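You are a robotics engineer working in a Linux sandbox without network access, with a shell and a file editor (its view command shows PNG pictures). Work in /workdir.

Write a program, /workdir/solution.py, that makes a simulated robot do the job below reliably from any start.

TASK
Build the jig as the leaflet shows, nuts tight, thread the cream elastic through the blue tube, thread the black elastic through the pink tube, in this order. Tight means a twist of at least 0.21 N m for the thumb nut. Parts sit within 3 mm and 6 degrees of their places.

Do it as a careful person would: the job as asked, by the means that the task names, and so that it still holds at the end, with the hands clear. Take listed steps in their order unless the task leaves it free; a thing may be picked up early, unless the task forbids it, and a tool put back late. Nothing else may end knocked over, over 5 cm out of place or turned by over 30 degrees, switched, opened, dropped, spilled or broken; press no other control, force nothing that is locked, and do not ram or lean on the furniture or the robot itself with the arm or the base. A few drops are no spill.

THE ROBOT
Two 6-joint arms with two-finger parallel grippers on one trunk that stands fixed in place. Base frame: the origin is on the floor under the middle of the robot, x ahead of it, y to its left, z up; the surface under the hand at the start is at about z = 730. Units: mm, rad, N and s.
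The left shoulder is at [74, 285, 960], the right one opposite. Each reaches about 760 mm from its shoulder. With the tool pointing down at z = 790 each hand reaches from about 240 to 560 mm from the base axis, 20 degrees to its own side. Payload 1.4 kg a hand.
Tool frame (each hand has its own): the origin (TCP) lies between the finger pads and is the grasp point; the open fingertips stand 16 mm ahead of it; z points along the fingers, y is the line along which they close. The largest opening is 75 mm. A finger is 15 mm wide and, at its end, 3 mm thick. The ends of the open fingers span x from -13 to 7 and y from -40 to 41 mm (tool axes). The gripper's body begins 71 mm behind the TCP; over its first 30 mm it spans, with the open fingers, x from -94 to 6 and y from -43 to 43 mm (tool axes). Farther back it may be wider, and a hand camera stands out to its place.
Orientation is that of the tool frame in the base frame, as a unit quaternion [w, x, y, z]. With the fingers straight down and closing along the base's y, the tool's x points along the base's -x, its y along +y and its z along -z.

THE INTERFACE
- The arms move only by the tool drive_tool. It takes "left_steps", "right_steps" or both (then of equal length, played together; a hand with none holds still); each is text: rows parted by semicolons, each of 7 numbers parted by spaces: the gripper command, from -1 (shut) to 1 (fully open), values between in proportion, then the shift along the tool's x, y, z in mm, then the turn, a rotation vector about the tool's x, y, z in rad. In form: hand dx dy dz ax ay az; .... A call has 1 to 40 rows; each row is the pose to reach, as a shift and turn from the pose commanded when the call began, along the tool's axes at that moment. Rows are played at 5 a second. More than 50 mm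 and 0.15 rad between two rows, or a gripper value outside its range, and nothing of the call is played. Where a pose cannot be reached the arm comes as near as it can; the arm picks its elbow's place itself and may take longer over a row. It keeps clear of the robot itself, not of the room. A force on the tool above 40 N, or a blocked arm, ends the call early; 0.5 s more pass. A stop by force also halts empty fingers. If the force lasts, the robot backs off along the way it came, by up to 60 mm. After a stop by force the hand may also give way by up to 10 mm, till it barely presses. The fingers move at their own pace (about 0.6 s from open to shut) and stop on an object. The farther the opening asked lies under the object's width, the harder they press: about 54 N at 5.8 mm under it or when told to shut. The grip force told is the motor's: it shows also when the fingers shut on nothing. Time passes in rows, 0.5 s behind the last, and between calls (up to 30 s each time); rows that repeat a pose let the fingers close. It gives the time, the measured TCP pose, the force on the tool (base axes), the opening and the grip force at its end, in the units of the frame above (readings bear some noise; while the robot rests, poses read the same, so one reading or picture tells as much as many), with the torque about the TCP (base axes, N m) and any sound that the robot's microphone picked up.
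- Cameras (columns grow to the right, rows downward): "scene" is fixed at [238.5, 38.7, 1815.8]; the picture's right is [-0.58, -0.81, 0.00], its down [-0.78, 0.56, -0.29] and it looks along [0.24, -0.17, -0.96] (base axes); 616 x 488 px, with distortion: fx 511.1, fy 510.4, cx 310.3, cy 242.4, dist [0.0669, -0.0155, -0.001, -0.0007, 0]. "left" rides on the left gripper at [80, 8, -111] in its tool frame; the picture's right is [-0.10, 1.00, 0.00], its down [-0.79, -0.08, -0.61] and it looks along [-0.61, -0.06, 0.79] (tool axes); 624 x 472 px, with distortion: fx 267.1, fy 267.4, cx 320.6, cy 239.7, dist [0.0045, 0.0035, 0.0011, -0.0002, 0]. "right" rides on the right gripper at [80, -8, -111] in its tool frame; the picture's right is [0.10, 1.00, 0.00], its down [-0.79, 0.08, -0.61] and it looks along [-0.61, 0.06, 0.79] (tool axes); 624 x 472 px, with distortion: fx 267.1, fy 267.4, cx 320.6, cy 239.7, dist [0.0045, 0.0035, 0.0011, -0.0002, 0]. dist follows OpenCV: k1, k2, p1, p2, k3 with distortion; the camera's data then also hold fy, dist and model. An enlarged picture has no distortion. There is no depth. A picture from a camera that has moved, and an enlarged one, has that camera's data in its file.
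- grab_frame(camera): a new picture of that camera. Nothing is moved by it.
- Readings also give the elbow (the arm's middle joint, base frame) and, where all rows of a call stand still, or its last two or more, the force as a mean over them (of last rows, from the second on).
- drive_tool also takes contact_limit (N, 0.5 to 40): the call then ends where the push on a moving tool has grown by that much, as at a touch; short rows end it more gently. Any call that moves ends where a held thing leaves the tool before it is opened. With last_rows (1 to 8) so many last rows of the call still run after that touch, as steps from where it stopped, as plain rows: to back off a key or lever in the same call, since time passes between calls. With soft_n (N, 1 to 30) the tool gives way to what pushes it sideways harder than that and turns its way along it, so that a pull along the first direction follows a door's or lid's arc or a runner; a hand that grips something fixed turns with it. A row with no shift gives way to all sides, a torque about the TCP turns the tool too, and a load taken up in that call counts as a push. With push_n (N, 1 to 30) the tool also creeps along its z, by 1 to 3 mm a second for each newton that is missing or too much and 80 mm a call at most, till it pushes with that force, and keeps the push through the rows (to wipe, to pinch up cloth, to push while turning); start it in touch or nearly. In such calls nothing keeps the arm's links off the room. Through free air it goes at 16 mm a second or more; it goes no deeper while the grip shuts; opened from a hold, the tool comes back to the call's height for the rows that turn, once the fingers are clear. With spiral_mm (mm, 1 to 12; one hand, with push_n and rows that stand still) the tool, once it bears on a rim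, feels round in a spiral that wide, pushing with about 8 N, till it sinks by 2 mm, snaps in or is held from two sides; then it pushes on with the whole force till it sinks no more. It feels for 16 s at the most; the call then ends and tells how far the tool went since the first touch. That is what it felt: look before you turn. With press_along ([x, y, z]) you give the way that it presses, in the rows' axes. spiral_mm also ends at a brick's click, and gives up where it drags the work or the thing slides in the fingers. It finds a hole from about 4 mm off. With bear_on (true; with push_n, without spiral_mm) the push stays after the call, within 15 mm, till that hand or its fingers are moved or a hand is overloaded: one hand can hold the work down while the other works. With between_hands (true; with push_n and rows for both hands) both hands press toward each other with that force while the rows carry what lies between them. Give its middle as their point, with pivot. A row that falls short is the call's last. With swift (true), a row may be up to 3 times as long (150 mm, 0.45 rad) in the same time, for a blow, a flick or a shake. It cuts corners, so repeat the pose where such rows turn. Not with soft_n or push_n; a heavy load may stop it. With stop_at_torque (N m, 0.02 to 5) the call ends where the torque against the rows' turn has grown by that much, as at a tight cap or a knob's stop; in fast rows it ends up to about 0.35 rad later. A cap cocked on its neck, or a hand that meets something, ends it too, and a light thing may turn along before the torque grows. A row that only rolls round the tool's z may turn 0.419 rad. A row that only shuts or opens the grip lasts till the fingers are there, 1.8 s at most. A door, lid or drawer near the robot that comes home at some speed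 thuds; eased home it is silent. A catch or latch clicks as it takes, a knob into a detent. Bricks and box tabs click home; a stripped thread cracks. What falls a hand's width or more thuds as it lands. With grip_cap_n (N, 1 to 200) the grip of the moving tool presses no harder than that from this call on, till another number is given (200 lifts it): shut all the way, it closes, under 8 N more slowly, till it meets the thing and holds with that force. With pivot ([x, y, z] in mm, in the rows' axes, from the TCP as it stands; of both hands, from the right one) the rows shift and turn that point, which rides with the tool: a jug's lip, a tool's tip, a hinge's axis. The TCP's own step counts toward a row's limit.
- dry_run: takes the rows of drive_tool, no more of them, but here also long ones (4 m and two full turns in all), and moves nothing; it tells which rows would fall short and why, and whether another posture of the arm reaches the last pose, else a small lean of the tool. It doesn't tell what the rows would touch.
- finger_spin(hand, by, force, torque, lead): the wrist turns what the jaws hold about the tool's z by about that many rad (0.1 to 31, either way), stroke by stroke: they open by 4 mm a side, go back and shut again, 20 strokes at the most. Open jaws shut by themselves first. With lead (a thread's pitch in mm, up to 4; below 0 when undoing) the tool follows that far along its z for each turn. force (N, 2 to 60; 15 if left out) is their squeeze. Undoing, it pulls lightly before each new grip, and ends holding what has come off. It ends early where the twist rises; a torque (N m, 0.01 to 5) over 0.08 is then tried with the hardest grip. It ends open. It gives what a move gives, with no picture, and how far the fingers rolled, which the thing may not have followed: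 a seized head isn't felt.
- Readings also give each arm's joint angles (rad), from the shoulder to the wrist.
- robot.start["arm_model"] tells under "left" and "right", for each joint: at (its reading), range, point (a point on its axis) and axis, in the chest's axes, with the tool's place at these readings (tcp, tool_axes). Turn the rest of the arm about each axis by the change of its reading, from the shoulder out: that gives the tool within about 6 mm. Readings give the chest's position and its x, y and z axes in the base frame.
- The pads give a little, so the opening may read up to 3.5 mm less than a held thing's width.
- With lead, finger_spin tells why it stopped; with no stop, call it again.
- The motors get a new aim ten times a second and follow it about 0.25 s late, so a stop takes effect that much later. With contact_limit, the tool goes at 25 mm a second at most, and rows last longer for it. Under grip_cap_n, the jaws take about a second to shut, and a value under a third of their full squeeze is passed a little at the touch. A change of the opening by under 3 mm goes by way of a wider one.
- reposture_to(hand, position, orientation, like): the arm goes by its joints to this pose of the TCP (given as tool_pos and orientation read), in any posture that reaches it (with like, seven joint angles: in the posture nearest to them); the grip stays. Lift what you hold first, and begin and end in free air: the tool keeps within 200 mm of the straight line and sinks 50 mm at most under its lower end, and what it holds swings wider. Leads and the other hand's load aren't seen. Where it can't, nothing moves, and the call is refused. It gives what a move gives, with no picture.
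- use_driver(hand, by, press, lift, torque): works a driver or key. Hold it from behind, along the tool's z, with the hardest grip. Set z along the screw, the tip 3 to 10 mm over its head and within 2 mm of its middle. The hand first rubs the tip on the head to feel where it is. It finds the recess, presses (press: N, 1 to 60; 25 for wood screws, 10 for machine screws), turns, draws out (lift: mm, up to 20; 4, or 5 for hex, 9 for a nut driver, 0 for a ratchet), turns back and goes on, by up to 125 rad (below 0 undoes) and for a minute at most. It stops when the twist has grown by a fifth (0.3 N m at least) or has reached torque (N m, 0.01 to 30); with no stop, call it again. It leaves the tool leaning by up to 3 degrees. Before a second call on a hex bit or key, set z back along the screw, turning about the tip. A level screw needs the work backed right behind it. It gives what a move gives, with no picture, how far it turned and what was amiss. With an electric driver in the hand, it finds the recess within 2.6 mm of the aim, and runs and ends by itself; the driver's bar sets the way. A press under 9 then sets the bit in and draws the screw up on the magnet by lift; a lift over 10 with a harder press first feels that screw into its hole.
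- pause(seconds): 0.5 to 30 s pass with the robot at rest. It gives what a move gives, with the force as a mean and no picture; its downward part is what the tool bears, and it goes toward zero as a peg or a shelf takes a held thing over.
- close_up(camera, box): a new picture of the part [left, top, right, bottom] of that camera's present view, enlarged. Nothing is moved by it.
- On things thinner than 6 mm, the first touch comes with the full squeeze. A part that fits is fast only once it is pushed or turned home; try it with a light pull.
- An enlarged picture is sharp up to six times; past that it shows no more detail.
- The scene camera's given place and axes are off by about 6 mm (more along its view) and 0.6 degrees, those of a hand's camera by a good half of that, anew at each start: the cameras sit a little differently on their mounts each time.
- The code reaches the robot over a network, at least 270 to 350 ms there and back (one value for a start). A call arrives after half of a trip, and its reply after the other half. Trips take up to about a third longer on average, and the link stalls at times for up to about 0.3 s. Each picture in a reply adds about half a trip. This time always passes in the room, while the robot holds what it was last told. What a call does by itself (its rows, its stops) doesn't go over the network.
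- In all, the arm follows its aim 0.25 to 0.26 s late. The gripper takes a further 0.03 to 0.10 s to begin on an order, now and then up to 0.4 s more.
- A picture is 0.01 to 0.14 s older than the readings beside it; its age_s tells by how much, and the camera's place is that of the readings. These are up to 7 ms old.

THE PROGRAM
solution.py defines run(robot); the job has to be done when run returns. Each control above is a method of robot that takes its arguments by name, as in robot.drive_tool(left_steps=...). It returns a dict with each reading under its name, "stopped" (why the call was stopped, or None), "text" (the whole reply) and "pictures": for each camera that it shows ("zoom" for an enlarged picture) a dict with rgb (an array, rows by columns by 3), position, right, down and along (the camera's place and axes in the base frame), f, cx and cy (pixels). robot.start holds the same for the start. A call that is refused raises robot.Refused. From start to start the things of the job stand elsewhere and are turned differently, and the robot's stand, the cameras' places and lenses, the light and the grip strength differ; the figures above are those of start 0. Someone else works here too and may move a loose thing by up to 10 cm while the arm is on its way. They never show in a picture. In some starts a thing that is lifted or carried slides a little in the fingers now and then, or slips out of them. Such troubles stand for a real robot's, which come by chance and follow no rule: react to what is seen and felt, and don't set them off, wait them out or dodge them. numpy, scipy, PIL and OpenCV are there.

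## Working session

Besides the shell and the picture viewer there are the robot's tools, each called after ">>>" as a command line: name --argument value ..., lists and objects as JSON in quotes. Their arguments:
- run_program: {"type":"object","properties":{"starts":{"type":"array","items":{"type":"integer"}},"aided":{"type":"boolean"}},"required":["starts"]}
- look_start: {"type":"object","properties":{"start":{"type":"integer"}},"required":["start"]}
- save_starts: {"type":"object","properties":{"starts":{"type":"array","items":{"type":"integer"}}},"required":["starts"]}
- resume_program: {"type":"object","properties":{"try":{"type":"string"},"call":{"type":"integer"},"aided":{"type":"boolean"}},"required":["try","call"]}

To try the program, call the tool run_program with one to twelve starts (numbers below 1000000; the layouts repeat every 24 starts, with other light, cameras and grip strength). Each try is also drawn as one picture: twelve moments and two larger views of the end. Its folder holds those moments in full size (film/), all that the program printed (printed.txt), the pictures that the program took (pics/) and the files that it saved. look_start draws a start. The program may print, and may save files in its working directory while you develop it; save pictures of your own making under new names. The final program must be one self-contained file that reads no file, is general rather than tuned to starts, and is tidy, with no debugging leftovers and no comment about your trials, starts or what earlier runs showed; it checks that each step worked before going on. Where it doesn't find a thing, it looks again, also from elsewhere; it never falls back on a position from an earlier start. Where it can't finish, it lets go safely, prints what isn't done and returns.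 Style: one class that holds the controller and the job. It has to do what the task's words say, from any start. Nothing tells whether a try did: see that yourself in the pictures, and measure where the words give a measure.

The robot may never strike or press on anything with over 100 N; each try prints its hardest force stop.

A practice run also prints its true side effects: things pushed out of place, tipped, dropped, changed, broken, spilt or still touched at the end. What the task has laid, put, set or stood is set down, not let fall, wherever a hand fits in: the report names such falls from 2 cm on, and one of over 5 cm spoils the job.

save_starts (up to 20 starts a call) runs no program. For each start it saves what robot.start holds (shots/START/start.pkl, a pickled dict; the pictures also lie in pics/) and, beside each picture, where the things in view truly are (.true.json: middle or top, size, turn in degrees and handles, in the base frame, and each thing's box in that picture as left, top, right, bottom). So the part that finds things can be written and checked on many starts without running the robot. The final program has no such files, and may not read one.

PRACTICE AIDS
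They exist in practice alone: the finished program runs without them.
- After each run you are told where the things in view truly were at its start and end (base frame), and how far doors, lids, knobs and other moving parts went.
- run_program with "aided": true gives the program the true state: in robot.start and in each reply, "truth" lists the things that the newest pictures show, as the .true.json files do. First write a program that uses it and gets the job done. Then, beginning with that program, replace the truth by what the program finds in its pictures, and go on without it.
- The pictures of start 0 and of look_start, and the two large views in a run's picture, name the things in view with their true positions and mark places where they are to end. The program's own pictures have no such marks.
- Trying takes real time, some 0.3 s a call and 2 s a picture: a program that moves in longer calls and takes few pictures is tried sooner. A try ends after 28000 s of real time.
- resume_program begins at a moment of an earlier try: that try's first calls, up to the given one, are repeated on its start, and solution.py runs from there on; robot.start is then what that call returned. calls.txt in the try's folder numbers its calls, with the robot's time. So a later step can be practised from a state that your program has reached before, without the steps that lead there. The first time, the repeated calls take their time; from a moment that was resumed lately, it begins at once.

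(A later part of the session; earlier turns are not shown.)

```bash
cd /workdir/dev; cat calib.py arm.py plan.py calib_job.py
```

```text
# ---------------------------------------------------------------- self-calibration

class Calibration:
    """Kalman filter over each arm's joint offsets, sag and camera mount, the jig base's place, and how
    far the left shoulder lies off.

    The base stands level on the table, so every sight of it tells how the camera truly lies.
    """

    FIRST = {"right": 0, "left": 15}
    SPREAD = np.r_[np.radians([1.2, 1.2, 1.2, 3.0, 2.0, 4.0]), np.radians([0.5, 0.5, 0.3]),
                   [3.5] * 3, np.radians([0.35] * 3)]
    PLAY = np.radians([0.15, 0.15, 0.15, 0.25, 0.25, 0.3])

    def __init__(self, mounts):
        self.given = mounts
        self.x = np.zeros(35)
        self.P = np.diag(np.r_[self.SPREAD, self.SPREAD, 1e3, 1e3, 3.0, 5.0, 5.0] ** 2)

    def offsets(self, hand, q, x=None):
        x = (self.x if x is None else x)[self.FIRST[hand]:]
        hand_arm = np.cos(q[1] + q[2] + q[3] - np.pi / 2) * np.sin(q[4])
        fore_arm = 0.7 * np.cos(q[1] + q[2] - np.pi / 2 - FORE_BEND) + 0.3 * hand_arm
        return x[:6] + np.r_[0, x[6:9] * [0.9 * np.sin(q[1]) + 0.6 * fore_arm, fore_arm, hand_arm], 0, 0]

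    def stand(self, hand, x=None):
        return np.r_[(self.x if x is None else x)[33:], 0] * (hand == "left")

    def tool(self, hand, q, x=None):
        """The true tool pose at these joint readings."""
        return moved(forward(hand, q + self.offsets(hand, q, x)), self.stand(hand, x))

    def readings(self, hand, T):
        """The joint readings at which the tool truly has this pose, or None."""
        q = inverse(hand, moved(T, -self.stand(hand)))
        return None if q is None else q - self.offsets(hand, q - self.offsets(hand, q))

    def mount(self, hand, x=None):
        x = (self.x if x is None else x)[self.FIRST[hand]:]
        return pose(rot(x[12:15]) @ self.given[hand][:3, :3], self.given[hand][:3, 3] + x[9:12])

    def camera(self, hand, q, x=None):
        return self.tool(hand, q, x) @ self.mount(hand, x)

    def base(self, x=None):
        x = self.x if x is None else x
        return pose(rz(x[32]), [x[30], x[31], TABLE])

    def set_base(self, T, spread=30.0):
        self.x[30:33] = T[0, 3], T[1, 3], azimuth(T[:3, 0])
        self.P[30:33, :], self.P[:, 30:33] = 0, 0
        self.P[30:33, 30:33] = np.diag([spread, spread, spread / 100]) ** 2

    def update(self, hand, misfit, noise, gate):
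        """Take in one observation, unless it lies more than gate standard deviations off."""
        x, first = self.x.copy(), self.FIRST[hand]
        for _ in range(3):
            r, J = misfit(x), np.zeros((len(noise), 35))
            for i in [*range(first, first + 15), *range(30, 35)]:
                J[:, i] = (misfit(x + 1e-4 * np.eye(35)[i]) - r) / 1e-4
            spin = J[:, first:first + 6] * self.PLAY
            S = J @ self.P @ J.T + noise + spin @ spin.T
            surprise = r + J @ (self.x - x)
            K = self.P @ J.T @ np.linalg.inv(S)
            x = self.x - K @ surprise
        distance = np.sqrt(surprise @ np.linalg.solve(S, surprise))
        if distance < gate:
            self.x, self.P = x, self.P - K @ S @ K.T
        return distance

    def see_base(self, view, fit):
        seen = inv(view.cam) @ fit.T
        noise = np.linalg.inv(fit.information / 4 + 1e-4 * np.eye(6))
        noise += np.diag([0.3] * 3 + [0.001] * 3) ** 2
        return self.update(
            view.hand, lambda x: untwist(inv(seen) @ inv(self.camera(view.hand, view.joints, x)) @ self.base(x)),
            noise, 7.0)

    def see_point(self, hand, in_camera, in_tool, spread):
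        return self.update(hand, lambda x: apply(self.mount(hand, x), in_camera) - in_tool,
                           np.eye(3) * spread ** 2, 5.0)


# ---------------------------------------------------------------- the controller and the job

BAND = np.array([[-6, -24, -13, -11, -8, -10], [5, 13, 13, 11, 8, 10]]) / 1e3
JUMP = np.array([2.5, 4.0, 3.5, 2.5, 2.5, 2.5]) / 1e3
BACK_OFF = np.array([25, -55, -40, 50, 45, 50]) / 1e3
SHOULDER, ROLL = 1, 5
OTHER = {"right": "left", "left": "right"}
GRID = np.stack(np.meshgrid(np.arange(120, 860, 5.0), np.arange(-800, 400, 5.0), [TABLE], indexing="ij"), -1)[:, :, 0]


class Trouble(Exception):
    """A step didn't work out."""


class Part:
    """A loose part: its kind, its pose as last seen, and its place in the jig once it sits there."""

    def __init__(self, kind, T):
        self.kind, self.shape, self.T, self.seat = kind, SHAPES[kind], T, None

    @property
    def upright(self):
        return abs(self.T[2, 2]) > 0.7

    def points(self, T=None):
        return apply(self.T if T is None else T, self.shape.cloud)


def between(A, B, t):
    return pose(A[:3, :3] @ rot(t * rotvec(A[:3, :3].T @ B[:3, :3])), A[:3, 3] + t * (B[:3, 3] - A[:3, 3]))


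def gap(A, B):
    """Distance and angle between two poses."""
    cos = (np.trace(A[:3, :3].T @ B[:3, :3]) - 1) / 2
    return np.linalg.norm(A[:3, 3] - B[:3, 3]), np.arccos(np.clip(cos, -1, 1))


def straight(A, B, step=20.0):
    """Poses on the way from A (left out) to B."""
    far, turn = gap(A, B)
    n = int(max(far / step, turn / 0.12)) + 1
    return [between(A, B, (i + 1) / n) for i in range(n)]


def bearing(hand, point):
    """Azimuth and level distance of a point from the hand's shoulder."""
    v = (point - shoulder(hand))[:2]
    return azimuth(v), np.linalg.norm(v)


def post(hand, outward, reach, height, tilt=0.0):
    """A pose in the arm's own plane, the camera toward the robot; outward is away from the other arm."""
    a = -SIDE[hand] * outward
    return pose(hand_frame(a + np.pi, tilt), shoulder(hand) * [1, 1, 0] + reach * heading(a) + height * UP)


def look_pose(hand, target, side, tilt, distance, lean=0.0):
    """A pose from which the camera sees the target well clear of the fingers."""
    R = hand_frame(side, tilt) @ rx(lean)
    return pose(R, target - R @ ([80, -8 * SIDE[hand], -111] + distance * unit([-0.225, 0.02 * SIDE[hand], 1.087])))


def level(T, like):
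    """T with no more tilt than like has."""
    return pose(rz(rotvec(T[:3, :3] @ like[:3, :3].T)[2]) @ like[:3, :3], T[:3, 3])


def facing(T, G, kind):
    """The same pose of a symmetric part, told so that its y is the closing line and its length leads to the camera."""
    R = G[:3, :3].T @ T[:3, :3]
    if kind in BODKINS:
        return T
    if kind == "bar":
        return T @ pose(max([np.eye(3), rx(np.pi), ry(np.pi), rz(np.pi)], key=lambda C: np.trace((R @ C)[:2, :2])))
    flip = rx(np.pi) if kind != "nut" and R[0, 2] < 0 else np.eye(3)
    return T @ pose(flip @ rz(np.arctan2(-(R @ flip)[1, 0], (R @ flip)[1, 1])))


def squared(grip, kind):
    """The pose in the hand that the flat pads force on a part: centred, its long axis across the closing line."""
    long = 0 if kind in ("bar", *BODKINS) else 2
    axis = grip[:3, long]
    flat = unit(axis * [1, 0, 1])
    turn = rot(np.cross(axis, flat) / np.sinc(np.arccos(np.clip(axis @ flat, -1, 1)) / np.pi))
    pad = np.array([0, 0, 10.0])
    return pose(turn @ grip[:3, :3], (pad + turn @ (grip[:3, 3] - pad)) * [1, 0, 1])


FOOTPRINT = np.array([(x, y, 0) for x in np.linspace(-65, 65, 9) for y in np.linspace(-80, 80, 11)])


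def in_the_way(cloud, way):
    """Whether the base, at any of these poses, comes near the points."""
    return any((np.abs(apply(inv(B), cloud)[:, :2]) < [65 + 24, 80 + 24]).all(1).any() for B in way)


def drag_path(A, B):
    """The base's poses from A to B; it turns mostly toward the end."""
    n = len(straight(A, B, 15))
    return [pose(between(A, B, t ** 1.5)[:3, :3], between(A, B, t)[:3, 3]) for t in np.arange(1, n + 1) / n]


def exit_side(B):
    """Azimuth, in the base's own axes, of the pipes' end that is toward the right arm."""
    return 0.0 if B[1, 0] < 0 else np.pi


def robot_side(B):
    """Azimuth, in the base's own axes, of its long side's direction that is toward the robot."""
    return np.pi / 2 * np.sign(B[:2, 1] @ (shoulder("right") - B[:3, 3])[:2])


def lane_seat(y, side=0.0, lean=0.0):
    """A tube's or pipe's pose in the base, its axis toward side, rolled away from the studs by lean."""
    return pose(rx(-np.sign(y) * lean) @ hand_frame(side, np.pi / 2), [0, y, AXIS_Z])


def tube_poses(y, side):
    """The hand's usual poses, in the base's axes, when it lays a tube."""
    T = lane_seat(y, side, TUBE_LEAN) @ pose(ry(np.radians(-55)), [10, 0, 0])
    return [T, moved(T, 55 * UP)]


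def pipe_poses(y):
    """The hand's usual poses, in the base's axes, when it slides a pipe in."""
    return [pose(hand_frame(0, tilt), [x, y, z]) for x, z, tilt in
            ((-120, 80, 0.44), (-118, 66, 0.44), (-88, 66, 0.44), (-57, 66, 0.44), (-85, 100, 0), (-50, 54, 0))]

    # ------------------------------------------------------------ getting to know the table

    def scan(self, hand, aside=0.0, farther=0.0):
        """Pictures of the whole of the table that this arm works on."""
        self.opening[hand], views = 0.0, []
        for outward, reach, height, tilt in SCAN[hand]:
            self.travel(hand, post(hand, outward + aside, reach + farther, height, tilt))
            views.append(self.look(hand))
        return views

    def calibrate(self, hand):
        """See the base from many sides."""
        self.opening[hand], seen = 0.0, 0
        for side, tilt, lean, distance in CALIBRATION[hand]:
            target = self.cal.base()[:3, 3] + 35 * UP
            ahead, points = bearing(hand, target)[0], self.obstacles(hand)
            for aside, up, over, farther in LEEWAYS:
                T = look_pose(hand, target, ahead + SIDE[hand] * np.radians(side + aside), np.radians(max(tilt + up, -62)),
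                              distance + farther, SIDE[hand] * (lean + over))
                if self.slack(hand, T) > 0.04 and self.clearance(hand, T, points) > 25:
                    self.travel(hand, T)
                    view = self.look(hand, apply(self.cal.base(), SHAPES["base"].corners), 35 if seen < 3 else 15)
                    if self.base_in(view, 1.0 if seen < 3 else 0.4) is not None:
                        seen += 1
                    elif hand == "right" and not seen:
                        self.attempt(self.locate_base, [self.look(hand)])
                    break
        if seen < 3:
            if hand == "left":
                self.park(hand)
                self.look_at_base(doubt=1.0)
            raise Trouble("the base wasn't seen often enough")
        self.calibrated[hand] = True

    def find_tips(self, hand):
        """Measure where the fingertips lie in the camera's picture, with bare table behind them."""
        self.opening[hand], found, choices = 75.0, 0, []
        tips = np.array([(x, y, 15.0) for x in (-8, 20) for y in (-52, -38, -24, 24, 38, 52)])
        for outward in np.arange(-0.9, 0.9, 0.12):
            for reach, height, tilt in ((300, 900, 0), (380, 900, 0), (300, 900, 0.3), (380, 900, 0.3), (300, 960, 0.2)):
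                T = post(hand, outward, reach, height, tilt)
                eye, ahead = apply(T, [80, 0, -111]), apply(T, tips)
                behind = [eye + (ahead - eye) * (z - eye[2]) / (ahead[:, 2:] - eye[2]) for z in (TABLE, TABLE + 45)]
                room = min(self.room_at(np.vstack(behind)).min(), self.spare(np.vstack(behind)).min(), 25)
                choices.append((0.02 * gap(T, self.tool(hand))[0] - room, T))
        for _, T in sorted(choices, key=lambda c: c[0])[:5]:
            if self.slack(hand, T) > 0.04 and self.clearance(hand, T, self.obstacles(hand), 75) > 20:
                self.travel(hand, T, hold=4)
                view = self.look(hand, apply(self.tool(hand), tips), 8)
                point = find_fingertips(view, self.width(hand))
                if point is not None and self.cal.see_point(hand, point, TIP * [1, 0, 1], 0.5) < 5:
                    return

    def take_stock(self, views):
        """List the loose parts that the views show, and map where the table is bare."""
        for view in views:
            self.repose(view)
        self.parts = [p for p in self.parts if p.seat is not None or p in self.held.values()]
        fixed = self.things()
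        for kind, count in KIT.items():
            ranked = []
            if sum(p.kind == kind for p in self.parts) < count:
                for fit in (fit for view in views for fit in find_loose(view, kind, fixed)):
                    shares = [colour_match(view, kind, fit.T, fixed)[0] for view in views]
                    ranked.append((fit.score + np.nanmean(shares) + 0.2 * fit.cover, fit.T))
            for merit, T in sorted(ranked, key=lambda r: -r[0]):
                apart = all(shape.distance(apply(inv(at), T[:3, 3:].T))[0] > 4 for shape, at in self.things())
                if merit > 0.9 and apart and len(self.of_kind(kind)) < count and self.stranger(kind, T, 34):
                    self.parts.append(Part(kind, T))
        self.map_table(views)

    def of_kind(self, kind):
        return [p for p in self.parts if p.kind == kind]

    def stranger(self, kind, T, apart, *skip):
        """Whether no listed part of that kind lies so near to T."""
        return all(gap(p.T, T)[0] > apart for p in self.of_kind(kind) if p not in skip)

    def map_table(self, views):
        bare, hidden, other, wood = (np.zeros(GRID.shape[:2], bool) for _ in range(4))
        for view in views:
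            known = np.zeros(view.own.shape, bool)
            for shape, T in self.things():
                known |= view.silhouette(shape, T, 10)
            uv = view.project(GRID)
            inside = view.open_at(uv) & (apply(inv(view.cam), GRID)[..., 2] > 50)
            green = view.at(view.colour("table"), uv) > 0.3
            bare |= inside & green
            hidden |= inside & view.at(known, uv)
            other |= inside & ~green & ~view.at(known, uv)
            wood |= inside & view.at((view.colour("wood") > 0.5) & ~view.silhouette(SHAPES["base"], self.cal.base(), 15), uv)
        hand = views[0].hand
        self.free[hand] = cv2.medianBlur((bare | hidden & ~other).astype(np.uint8), 3) > 0
        if hand == "left":
            self.rack = cv2.medianBlur(wood.astype(np.uint8), 3) > 0
        free = (self.free["left"] | self.free["right"]) & ~self.rack
        self.room = 5 * cv2.distanceTransform(free.astype(np.uint8), cv2.DIST_L2, 5)
        shut = cv2.erode((other & ~bare).astype(np.uint8), np.ones((13, 5), np.uint8), anchor=(2, 0)) > 0
        shut &= (GRID[..., 0] > 620) & (GRID[..., 1] < 240)
        foot = np.array([GRID[column.argmax(), j] for j, column in enumerate(shut.T) if column.any()]).reshape(-1, 3)
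        self.fixtures[hand] = np.vstack([foot + [0.25 * z + 10, 0, z] for z in range(0, 270, 12)])

    def room_at(self, points):
        """How far the points lie, on the table, from its edge and from all that is no known part."""
        ij = np.rint((np.asarray(points)[..., :2] - GRID[0, 0, :2]) / 5).astype(int)
        ij = np.clip(ij, 0, np.array(self.room.shape) - 1)
        return self.room[ij[..., 0], ij[..., 1]]

    def spare(self, points, *skip):
        """How far the points lie, seen from above, from the known things."""
        cloud = np.vstack([apply(T, shape.cloud[::5]) for shape, T in self.things(*skip)] + [np.zeros((1, 3))])
        return cKDTree(cloud[:, :2]).query(np.asarray(points)[..., :2])[0]

    def locate_base(self, views):
        """Find the base afresh, keeping its front where that is known."""
        for view in sorted(views, key=lambda v: -v.colour("wood")[40:300, 150:474].sum()):
            self.repose(view)
            fit = spot_base(view, self.jig(), azimuth(self.cal.base()[:3, 0]), self.calibrated[view.hand])
            if fit is not None:
                self.cal.set_base(fit.T)
                self.base_known = True
                self.base_in(view)
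                return
        raise Trouble("the base wasn't found")

    def overview(self):
        """Look the table over with the right hand, each time from other places, and find the base."""
        views = self.scan("right", *SCAN_SHIFTS[self.rounds % len(SCAN_SHIFTS)])
        self.rounds += 1
        self.locate_base(views)
        return views

    def survey(self):
        self.park("left")
        views = self.overview()
        self.take_stock(views)
        self.calibrate("right")
        self.take_stock(views)
        self.find_tips("right")
        if len(self.parts) < sum(KIT.values()):
            self.recount()

    def read_front(self):
        """Look squarely at an end of the base, to be sure which of them bears the FRONT label."""
        for end in robot_side(self.cal.base()) + np.array([0, np.pi]):
            toward = azimuth(self.cal.base()[:3, 0]) + end
            self.viewpoint("right", self.cal.base()[:3, 3] + 50 * heading(toward) + 25 * UP, 260, toward, 0.65)
            view = self.look("right", apply(self.cal.base(), SHAPES["base"].corners))
            base = self.base_in(view, 0.4)
            front = 0 if base is None else front_evidence(view, base, self.things("base"), 0.5)
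            if abs(front) > 0.7:
                self.cal.x[32] += np.pi * (front < 0)
                self.front_known = True
                return

    def recount(self):
        self.take_stock(self.overview())
```

```bash
cd /workdir/dev; cat pick.py
```

```text
    # ------------------------------------------------------------ taking and setting down

    def grasps(self, part, T, to_fit):
        """Ways to take the part at T, as tool pose, opening and cost: to fit it, or just to move it."""
        kind, middle, found = part.kind, T[:3, 3], []
        upright, top = abs(T[2, 2]) > 0.7, part.points(T)[:, 2].max()
        around = np.arange(24) * np.pi / 12

        def add(side, tilt, touch, opening, cost=0.0, pad=(0, 0, 10)):
            R = hand_frame(side, np.radians(tilt))
            G = pose(R, touch - R @ pad)
            lift = max(TABLE + 2.5 - apply(G, hand_corners(opening))[:, 2].min(), 0)
            if to_fit or apply(G, [7, 0, 16])[2] + lift < top - 5:
                found.append((moved(G, lift * UP), opening, cost + abs(tilt) / 15 * (not to_fit)))

        if kind == "bar":
            axis = azimuth(T[:3, 0])
            for side in (axis, axis + np.pi):
                if to_fit:
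                    add(side, 0, middle, 42)
                    continue
                for tilt in (0, -20, -40, -55):
                    for skew in (0, -0.4, 0.4, -0.8, 0.8):
                        for along in (0, 30, 50):
                            add(side + skew, tilt, middle + along * heading(side), 42 + 41 * abs(skew),
                                8 * abs(skew) + along / 15)
        elif kind == "nut":
            for side in around:
                for tilt in (0, -20, -40, -50, -55) if not to_fit else (0,) if T[2, 2] > 0 else (-50,):
                    add(side, tilt, middle, 54)
        elif not upright:
            for side in azimuth(T[:3, 2]) + np.array([0, np.pi]):
                for tilt in (0, -15) if to_fit else (0, -20, -40):
                    if kind == "pipe" and to_fit:
                        add(side, -tilt, middle - 28 * heading(side) - 4 * UP, 48, pad=(7, 0, 16))
                    else:
                        add(side, tilt, middle - 5 * UP, 48 if kind == "pipe" else 68, pad=(0, 0, 14))
                        for skew in () if to_fit else (-0.4, 0.4):
                            add(side + skew, tilt, middle - 5 * UP, 75, 4, pad=(0, 0, 14))
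        else:
            for side in around:
                if not to_fit:
                    for tilt in (0, -20, -40, -55, -63, -72):
                        add(side, tilt, middle + (26 if kind == "pipe" else 6) * UP, 55 if kind == "pipe" else 72)
                elif kind == "pipe":
                    for tilt in (-65, -72, -58):
                        add(side, tilt, middle + 28 * UP - 4 * heading(side), 55, abs(tilt + 65) / 5, (7, 0, 16))
                else:
                    add(side, -55, middle + 10 * heading(side), 72, pad=(0, 0, 0))
        return found

    def best_grasp(self, hand, grasps, points, rise=55.0):
        """The grasp with the most room and reach: its room, tool pose and opening, or None."""
        q, ranked, best = self.joints(hand), [], (-np.inf, None)
        for G, opening, cost in grasps:
            reach = min(self.slack(hand, G), self.slack(hand, moved(G, rise * UP)) + 0.02)
            if reach > 0.07:
                ranked.append((25 * min(reach, 0.3) - cost - np.abs(inverse(hand, G) - q).max(), G, opening))
        for merit, G, opening in sorted(ranked, key=lambda r: -r[0]):
            if merit + 14 < best[0]:
                break
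            room = min(self.clearance(hand, moved(G, z * UP), points, opening, TABLE - 20) for z in (0, rise / 2, rise))
            merit += min(room, 14) - 30 * (room < 4)
            if merit > best[0]:
                best = merit, (room, G, opening)
        return best[1]

    def sight(self, hand, part, low=False):
        """Look at the part where it is expected and correct its pose. False where it isn't there."""
        view, others = self.look(hand, apply(part.T, part.shape.corners), 28), self.things(part)
        spread = spread_for(part.kind, part.T, 2.5, 2.0) if low else spread_for(part.kind, part.T, 6.0, 1.0)
        T = best_shift(view, part.shape, part.T, 14, others, level=not low)[1]
        fits = [refine([view], part.shape, start, spread, 4, others) for start in (part.T, T)]
        fit = refine([view], part.shape, max(fits, key=lambda f: f.score).T, spread, 2, others)
        if part.kind == "nut" and not low:
            over = best_shift(view, part.shape, fit.T @ pose(rx(np.pi)), 14, others, level=True)[1]
            for reach in (4, 2):
                other = refine([view], part.shape, over, spread, reach, others)
                over = other.T
            say("nut", fit.score, "turned over", other.score)
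            # A nut that lies hub up shows nearly all the edges of one that lies hub down, but not the reverse.
            if other.score + 0.13 * np.sign(part.T[2, 2]) > fit.score:
                fit, part.T = other, part.T @ pose(rx(np.pi))
        if fit.score > 0.5 and colour_match(view, part.kind, fit.T, others)[0] > 0.2:
            part.T = level(fit.T, part.T)
            return True
        return False

    def search(self, hand, part):
        """Find a part that isn't where it was: first nearby, then all over the table."""
        for distance, steep in ((300, 1.1), (380, 0.9)):
            self.viewpoint(hand, np.r_[part.T[:2, 3], TABLE + 10], distance, steep=steep)
            fits = find_loose(self.look(hand), part.kind, self.things(part))
            fits = [f for f in fits if f.score > 0.55 and self.stranger(part.kind, f.T, 30, part)]
            if fits and gap(fits[0].T, part.T)[0] < 220:
                part.T = fits[0].T
                return
        self.recount()
        raise Trouble("the " + NAMES[part.kind] + " wasn't where it had been")

    def pick(self, hand, part, to_fit):
        """Take the part up. False where no grasp serves."""
        if self.held[hand]:
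            self.put_down(hand)
        seen = False
        for _ in range(5):
            choice = self.best_grasp(hand, self.grasps(part, part.T, to_fit), self.obstacles(hand, part))
            if choice is None or choice[0] < 4:
                return False
            _, G, self.opening[hand] = choice
            before, low = part.T, G[2, 2] > -0.85
            if low and not seen:
                self.viewpoint(hand, part.T[:3, 3], 210, azimuth(apply(G, [80, 0, -111]) - G[:3, 3]), 0.85)
                seen = self.sight(hand, part)
                if not seen:
                    self.search(hand, part)
                continue
            self.travel(hand, moved(G, (40 if low else 55) * UP), hold=3)
            if not self.sight(hand, part, low):
                seen = False
                self.search(hand, part)
                continue
            G = part.T @ inv(before) @ G
            if gap(before, part.T)[0] > 12 or gap(before, part.T)[1] > 0.2 or self.slack(hand, G) < 0.03:
                continue
            if self.close_on(hand, part, G):
                return True
            seen = False
        raise Trouble("the " + NAMES[part.kind] + " couldn't be taken up")

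    def close_on(self, hand, part, G, away=30 * UP):
        """Come down on the grasp, shut the fingers and move off by away. False where they hold nothing."""
        self.follow(hand, [moved(G, z * UP) for z in (36, 22, 10, 0)], hold=3)
        if gap(self.tool(hand), G)[0] < 7 and part.kind not in BODKINS:
            self.settle(hand, G, 1.5, tries=2)
        if gap(self.tool(hand), G)[0] < 7:
            high = self.tool(hand)[2, 3] - G[2, 3]
            if part.kind in BODKINS and high > -1.5:
                self.nod(hand, high + 2.5)
            tool, opening = self.tool(hand), self.opening[hand]
            width = self.fingers(hand, 0)
            if 0.75 < width / GRIPPED[part.kind] < 1.9:
                if part.kind == "bar" and part.upright != (width > 13):
                    part.T = moved(part.T, (-2 if width > 13 else 2) * UP) @ pose(rx(np.pi / 2))
                part.T = facing(part.T, G, part.kind)
                self.held[hand], self.in_hand[hand] = part, squared(inv(tool) @ part.T, part.kind)
                self.line(hand, moved(G, away))
                self.check_hold(hand)
                return True
            self.fingers(hand, opening)
        self.line(hand, moved(G, 55 * UP))
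        return False

    def let_go(self, hand, opening, back):
        """Open the fingers and draw the hand back by that shift."""
        part, T = self.held[hand], self.tool(hand)
        self.fingers(hand, opening)
        if part:
            part.T, self.held[hand] = T @ self.in_hand[hand], None
        self.line(hand, moved(T, back), hold=0)

    def free_spot(self, hand, part, rest, also=()):
        """A pose on the table for the held part, resting as in rest, handy and out of the base's way.
        also holds further tool poses, in the part's axes, that have to be feasible there. Or None."""
        cells = GRID[::3, ::3].reshape(-1, 3)
        reach = np.linalg.norm(cells[:, :2] - shoulder(hand)[:2], axis=1)
        cells = cells[(reach > 250) & (reach < 460) & (self.room_at(cells) > 40) & (cells[:, 1] < 0)]
        site, points = self.cal.base() if self.site is None else self.site, self.obstacles(hand, part)
        way = np.array([B[:2, 3] for B in straight(self.cal.base(), site)])
        local = np.abs(apply(inv(site), cells))
        merit = np.minimum(self.spare(cells, part), 110) + 0.5 * np.minimum(self.room_at(cells), 80)
        merit -= 0.08 * np.linalg.norm(cells - rest[:3, 3], axis=1)
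        merit -= 3 * np.maximum(np.linalg.norm(cells[:, :2] - shoulder(hand)[:2], axis=1) - 425, 0)
        merit -= 2 * np.maximum(165 - cKDTree(way).query(cells[:, :2])[0], 0)
        merit -= 40 * (part.kind in ("pipe", "blue", "pink")) * (local[:, :2] < [260, 120]).all(1)
        camera = azimuth((rest @ inv(self.in_hand[hand]))[:3, 0])
        for cell in cells[np.argsort(-merit)[:200:2]]:
            for turn in (0, 0.5, -0.5, 1.0, -1.0, 1.5, -1.5):
                T = pose(rz(bearing(hand, cell)[0] + np.pi + turn - camera) @ rest[:3, :3], [*cell[:2], rest[2, 3]])
                poses, cloud = [T @ G for G in (inv(self.in_hand[hand]), *also)], part.points(T)[::5]
                if (min(self.leeway(hand, moved(G, z * UP)) for G in poses for z in (0, 50)) > 0.08
                        and self.spare(cloud, part).min() > 25 and self.room_at(cloud).min() > 15
                        and not in_the_way(cloud, straight(self.cal.base(), site))
                        and min(self.clearance(hand, G, points, 75, TABLE - 40) for G in poses) > 10):
                    return T
        return None

    def touch_down(self, hand, rest, short=0.0):
        if rest is None:
            raise Trouble("no free place for the " + NAMES[self.held[hand].kind])
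        G = moved(rest @ inv(self.in_hand[hand]), short * UP)
        self.travel(hand, moved(G, 30 * UP))
        self.check_hold(hand)
        self.follow(hand, [moved(G, z * UP) for z in (16, 6, 1, -2.5)], touching=True, hold=3)

    def put_down(self, hand):
        """Set the held part down the way up that it was taken: on a free place, else back where it was."""
        part = self.held[hand]
        rest = self.handy_spot(hand, part) if part.kind in BODKINS else self.free_spot(hand, part, part.T)
        rest = part.T if rest is None else rest
        self.touch_down(hand, rest)
        self.let_go(hand, self.width(hand) + (18 if part.kind in BODKINS else 24), 60 * UP)
        part.T = pose(rest[:3, :3], [*part.T[:2, 3], rest[2, 3]])

    def tip_over(self, hand):
        """Set the held bar down leaning so far that it settles on its next face."""
        part = self.held[hand]
        rest = self.free_spot(hand, part, pose(part.T[:3, :3] @ rx(0.9), [*part.T[:2, 3], TABLE + 12]))
        self.touch_down(hand, rest)
        self.let_go(hand, self.width(hand) + 6, -28 * heading(azimuth(self.tool(hand)[:3, 2])) + 2 * UP)
        self.line(hand, moved(self.tool(hand), 40 * UP))

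    def flip(self, hand):
        """Turn the held nut over: stand it on its rim, tilt the open fingers back, and take it the other half."""
        part = self.held[hand]
        G = part.T @ inv(self.in_hand[hand])

        def tilted(degrees, middle, offset=(0, 0, 10)):
            R = hand_frame(azimuth(G[:3, 0]), np.radians(degrees))
            return pose(R, middle - R @ offset)

        middle = np.r_[part.T[:2, 3], TABLE + 15.5]
        on_rim = tilted(32, middle, self.in_hand[hand][:3, 3]) @ self.in_hand[hand]
        back = [inv(on_rim) @ tilted(degrees, middle) for degrees in range(32, -51, -8)]
        rest = self.free_spot(hand, part, on_rim, back[::5])
        self.touch_down(hand, rest, 2.0)
        self.fingers(hand, 38)
        self.follow(hand, [rest @ T for T in back], hold=3)
        self.fingers(hand, 0)
        self.check_hold(hand)
        self.follow(hand, [moved(rest @ T, 14 * UP) for T in back[::-1]] + [moved(rest @ back[0], z * UP) for z in (6, 0, -4)],
                    touching=True, hold=3)
        self.let_go(hand, 50, 60 * UP)

    def rake(self, hand, part):
        """Draw a part that can't be gripped toward the arm with the shut fingers' tips. False where there is no way."""
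        cloud, points, ranked = part.points(), self.obstacles(hand, part), []
        along = heading(long_axis(cloud))
        half = np.ptp(cloud @ along) / 2
        inward = bearing(hand, part.T[:3, 3])[0] + np.pi
        for offset in (0, -0.45 * half, 0.45 * half, -0.85 * half, 0.85 * half) if half > 30 else (0,):
            spot = part.T[:3, 3] + offset * along
            for turn in (0, -0.5, 0.5, -1.0, 1.0):
                pull = heading(inward + turn)
                strip = cloud[np.abs((cloud - spot) @ np.cross(UP, pull)) < 5]
                behind, top = ((spot - strip) @ pull).max(), cloud[:, 2].max()
                spare = min(self.spare((cloud[::9, None] + np.outer([30, 70], pull)).reshape(-1, 3), part).min(), 20)
                for back, height, cost in ((behind + 13, TABLE + 4, 0), (behind + 5, TABLE + 4, 6), (0, top - 1, 25)):
                    for tilt in np.radians([0, -25, -45, -52, -57]):
                        R = hand_frame(inward, tilt)
                        G = pose(R, np.r_[(spot - back * pull)[:2], height] - R @ [7, 0, 16])
                        if min(self.slack(hand, G), self.slack(hand, moved(G, 35 * UP))) > 0.015:
                            ranked.append((cost + 4 * abs(turn) + abs(offset) / 10 - spare, G, pull, 6.0 * (back == 0)))
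        for _, G, pull, press in sorted(ranked, key=lambda r: r[0]):
            if min(self.clearance(hand, moved(G, s), points, 0, TABLE - 3) for s in (35 * UP, 0, 40 * pull, 80 * pull)) > 4:
                self.opening[hand] = 0.0
                self.travel(hand, moved(G, 35 * UP))
                self.follow(hand, [moved(G, z * UP) for z in (20, 8, -press)]
                            + [moved(G, s * pull - press * UP) for s in range(8, 81, 8)], touching=True)
                self.line(hand, moved(G, 74 * pull + 45 * UP), hold=0)
                part.T = moved(part.T, 60 * pull)
                return True
        return False

    def shift(self, part):
        """Move a part to a free place. Where it is hemmed in a neighbour goes first; from afar it is drawn nearer."""
        hand = "right"
        if self.pick(hand, part, False):
            return self.put_down(hand)
        others = [p for p in self.parts if p.seat is None and p is not part]
        alone = self.best_grasp(hand, self.grasps(part, part.T, False), self.obstacles(hand, part, *others))
        if alone is None or alone[0] < 4:
            if self.rake(hand, part):
                return self.search(hand, part)
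            alone = 0, pose(hand_frame(bearing(hand, part.T[:3, 3])[0] + np.pi, -0.9), part.T[:3, 3]), 40
        for other in sorted(others, key=lambda p: hand_distance(apply(inv(alone[1]), p.points()), alone[2]).min())[:2]:
            if self.pick(hand, other, False):
                return self.put_down(hand)
        raise Trouble("the " + NAMES[part.kind] + " can't be reached")

    def take(self, kind):
        """Take up a loose part of that kind so that it can be fitted."""
        hand = "right"
        for _ in range(7):
            loose = [p for p in self.of_kind(kind) if p.seat is None]
            if not loose:
                self.recount()
                continue
            loose.sort(key=lambda p: bearing(hand, p.T[:3, 3])[1])
            part = next((p for p in loose if self.pick(hand, p, True)), None)
            if part is None:
                self.shift(loose[0])
                continue
            if kind == "nut" and part.T[2, 2] < 0:
                self.flip(hand)
            elif kind == "bar" and not part.upright:
                self.tip_over(hand)
            else:
                return part
            self.search(hand, part)
        raise Trouble("no " + NAMES[kind] + " could be taken up")

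    def make_room(self, poses, opening):
        """Move the loose parts away that the right hand would meet in these poses."""
        for part in [p for p in self.parts if p.seat is None]:
            if min(hand_distance(apply(inv(T), part.points()), opening).min() for T in poses) < 10:
                self.shift(part)

    # ------------------------------------------------------------ moving the base within reach

    def reach_at(self, B):
        """Least joint slack over the poses that the job needs with the base at B."""
        d = heading(exit_side(B))
        least = min(self.leeway("right", B @ T) for y in (-LANE_Y, LANE_Y) for T in pipe_poses(y))
        for s in (-1, 1):
            if least > 0:
                lane = s * LANE_Y * np.array([0, 1, 0])
                least = min(
                    least, max(min(self.leeway("right", B @ T) for T in tube_poses(s * LANE_Y, a)) for a in (0, np.pi)),
                    *(self.slack("right", B @ pose(hand_frame(robot_side(B) + a), [s * STUD_X, 0, 135])) for a in (-1, 0, 1)),
                    *(self.leeway("left", B @ pose(hand_frame(azimuth(-d), -0.6), lane - x * d + 75 * UP)) for x in (50, 190)),
                    *(self.leeway("right", B @ pose(hand_frame(azimuth(-d), -0.1), lane + x * d + 62 * UP)) for x in (62, 270)))
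        return least

    def on_table(self, B, margin):
        """Whether the base at B, and the strip where the bodkins come out, lie on bare table."""
        strip = [x * heading(exit_side(B)) + [0, y, 0] for x in (100, 200, 300) for y in (-LANE_Y, LANE_Y)]
        return self.room_at(apply(B, np.vstack([FOOTPRINT, strip]))).min() >= margin

    def choose_site(self):
        """Where the base is to stand, and the parts that are in its way there."""
        now, loose = self.cal.base(), [(p, p.points()[::7]) for p in self.parts if p.seat is None]
        sites = [pose(rz(yaw), [x, y, TABLE]) for x in range(355, 470, 15) for y in range(-260, -100, 15)
                 for turn in np.radians(np.arange(88, 135, 8)) for yaw in (turn, turn - np.pi)]
        best, tight = (np.inf, None, []), min(self.room_at(apply(now, FOOTPRINT)).min(), 10)
        for effort, B in sorted(((0.1 * gap(now, B)[0] + 25 * gap(now, B)[1], B) for B in sites), key=lambda s: s[0]):
            if effort > best[0]:
                break
            if not self.on_table(B, 15) or sum(in_the_way(c, [B]) for _, c in loose) * 50 + effort > best[0]:
                continue
            way, reach = drag_path(now, B), self.reach_at(B)
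            if reach > 0.15 and all(self.room_at(apply(T, FOOTPRINT)).min() >= tight for T in way):
                blocking = [p for p, cloud in loose if in_the_way(cloud, way)]
                cost = effort + 50 * len(blocking) + 200 * max(0.3 - reach, 0) + 15 * (not self.on_table(B, 35))
                cost += sum(25 for p, c in loose if p.kind == "pipe" and p not in blocking
                            and (np.abs(apply(inv(B), p.T[:3, 3])[:2]) < [200, 110]).all())
                best = min(best, (cost, B, blocking), key=lambda b: b[0])
        if best[1] is None:
            raise Trouble("no place for the base within reach")
        return best[1:]

    def look_at_base(self, hand="right", doubt=0.4, toward=None, near=290):
        """Measure the base again; where it isn't found, look for it all over the table."""
        for distance, margin in ((near, 5 + 25 * doubt), (380, 120)):
            self.viewpoint(hand, self.cal.base()[:3, 3] + 35 * UP, distance, toward)
            view = self.look(hand, apply(self.cal.base(), SHAPES["base"].corners), margin)
            base = self.base_in(view, doubt)
            if base is not None:
                return view, base
            doubt = 3.0 if self.calibrated[hand] else 1.0
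        self.overview()
        raise Trouble("the base wasn't where it had been")

    def drag(self, site):
        """Slide the base toward the site, by a rail or, where that is out of reach, by a stud."""
        hand, now = "right", self.cal.base()
        points, best = self.obstacles(hand, "base"), (0.0, None)
        holds = [(side, 46.5, 38.0) for side in (-np.pi / 2, np.pi / 2)]
        holds += [(side, 61.0, 30.0) for side in np.arange(12) * np.pi / 6]
        for side, depth, opening in holds:
            way = drag_path(now, site if depth < 50 else pose(now[:3, :3], now[:3, 3] * 0.4 + site[:3, 3] * 0.6))
            for x in (-STUD_X, STUD_X):
                for tilt in (-25, -10, -40):
                    R = hand_frame(side, np.radians(tilt))
                    grip = pose(R, [x, 0, 0] - R @ [0, 0, 10] * [1, 1, 0])
                    grip[2, 3] = depth - apply(grip, hand_corners(opening))[:, 2].min()
                    if min(self.slack(hand, moved(now @ grip, z * UP)) for z in (0, 65)) < 0.07:
                        continue
                    n, least = 0, 0.3
                    for B in way:
                        least_here = self.slack(hand, moved(B @ grip, 20 * UP))
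                        if least_here < 0.07 or self.clearance(hand, B @ grip, points, opening) < 6:
                            break
                        n, least = n + 1, min(least, least_here)
                    merit = n / len(way) * (1.0 if depth < 50 else 0.35) + 0.2 * least * (n > 0)
                    if merit > best[0]:
                        best = merit, (grip, opening, way[:n])
        if best[1] is None:
            raise Trouble("the base can't be reached")
        grip, self.opening[hand], way = best[1]
        self.travel(hand, moved(now @ grip, 65 * UP), hold=3)
        base = self.base_in(self.look(hand, apply(now, SHAPES["base"].corners)), 0.3)
        if base is None or gap(base, now)[0] > 15:
            return
        G = base @ grip
        self.follow(hand, [moved(G, z * UP) for z in (48, 30, 14, 0)], hold=3)
        if gap(self.tool(hand), G)[0] < 7 and self.fingers(hand, 0) > 4:
            self.slide_base(hand, base, way)
        self.let_go(hand, best[1][1], 70 * UP)

    def slide_base(self, hand, base, way):
        """Lead the gripped base along the way. The arm is soft, so it leans on till the base is there."""
        grip = inv(base) @ self.tool(hand)

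        def got():
            tool = self.tool(hand)
            R = rz(azimuth(tool[:3, 1]) - azimuth(grip[:3, 1]))
            return pose(R, np.r_[(apply(tool, [0, 0, 10]) - R @ apply(grip, [0, 0, 10]))[:2], TABLE])

        self.follow(hand, [moved(B @ grip, 20 * UP) for B in [base] + way], touching=True, step=18, hold=3)
        for _ in range(6):
            far, turn = gap(got(), way[-1])
            goal = self.cal.readings(hand, way[-1] @ inv(got()) @ self.tool(hand))
            say("slid", got(), far, turn, np.array(self.reply["right_contact_force"]))
            if goal is None or far < 6 and turn < 0.05 or self.width(hand) < 4:
                break
            if not self.play(hand, [self.aim[hand] + (goal - self.joints(hand)) * min(0.8, 14 / far)], step=6, hold=3):
                break
        self.line(hand, self.tool(hand), touching=True)
        self.cal.set_base(got())

    def set_base_right(self):
        """Bring the base to where both arms can work on it."""
        for _ in range(12):
            if not self.front_known:
                self.read_front()
            now = self.cal.base()
            if self.reach_at(now) > 0.1 and self.on_table(now, 5):
                self.site = None
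                if self.front_known:
                    return
                raise Trouble("the base's FRONT label wasn't made out")
            self.site, blocking = self.choose_site()
            if blocking:
                self.shift(blocking[0])
            else:
                self.drag(self.site)
                self.look_at_base(doubt=1.0)
        raise Trouble("the base couldn't be brought within reach")
```

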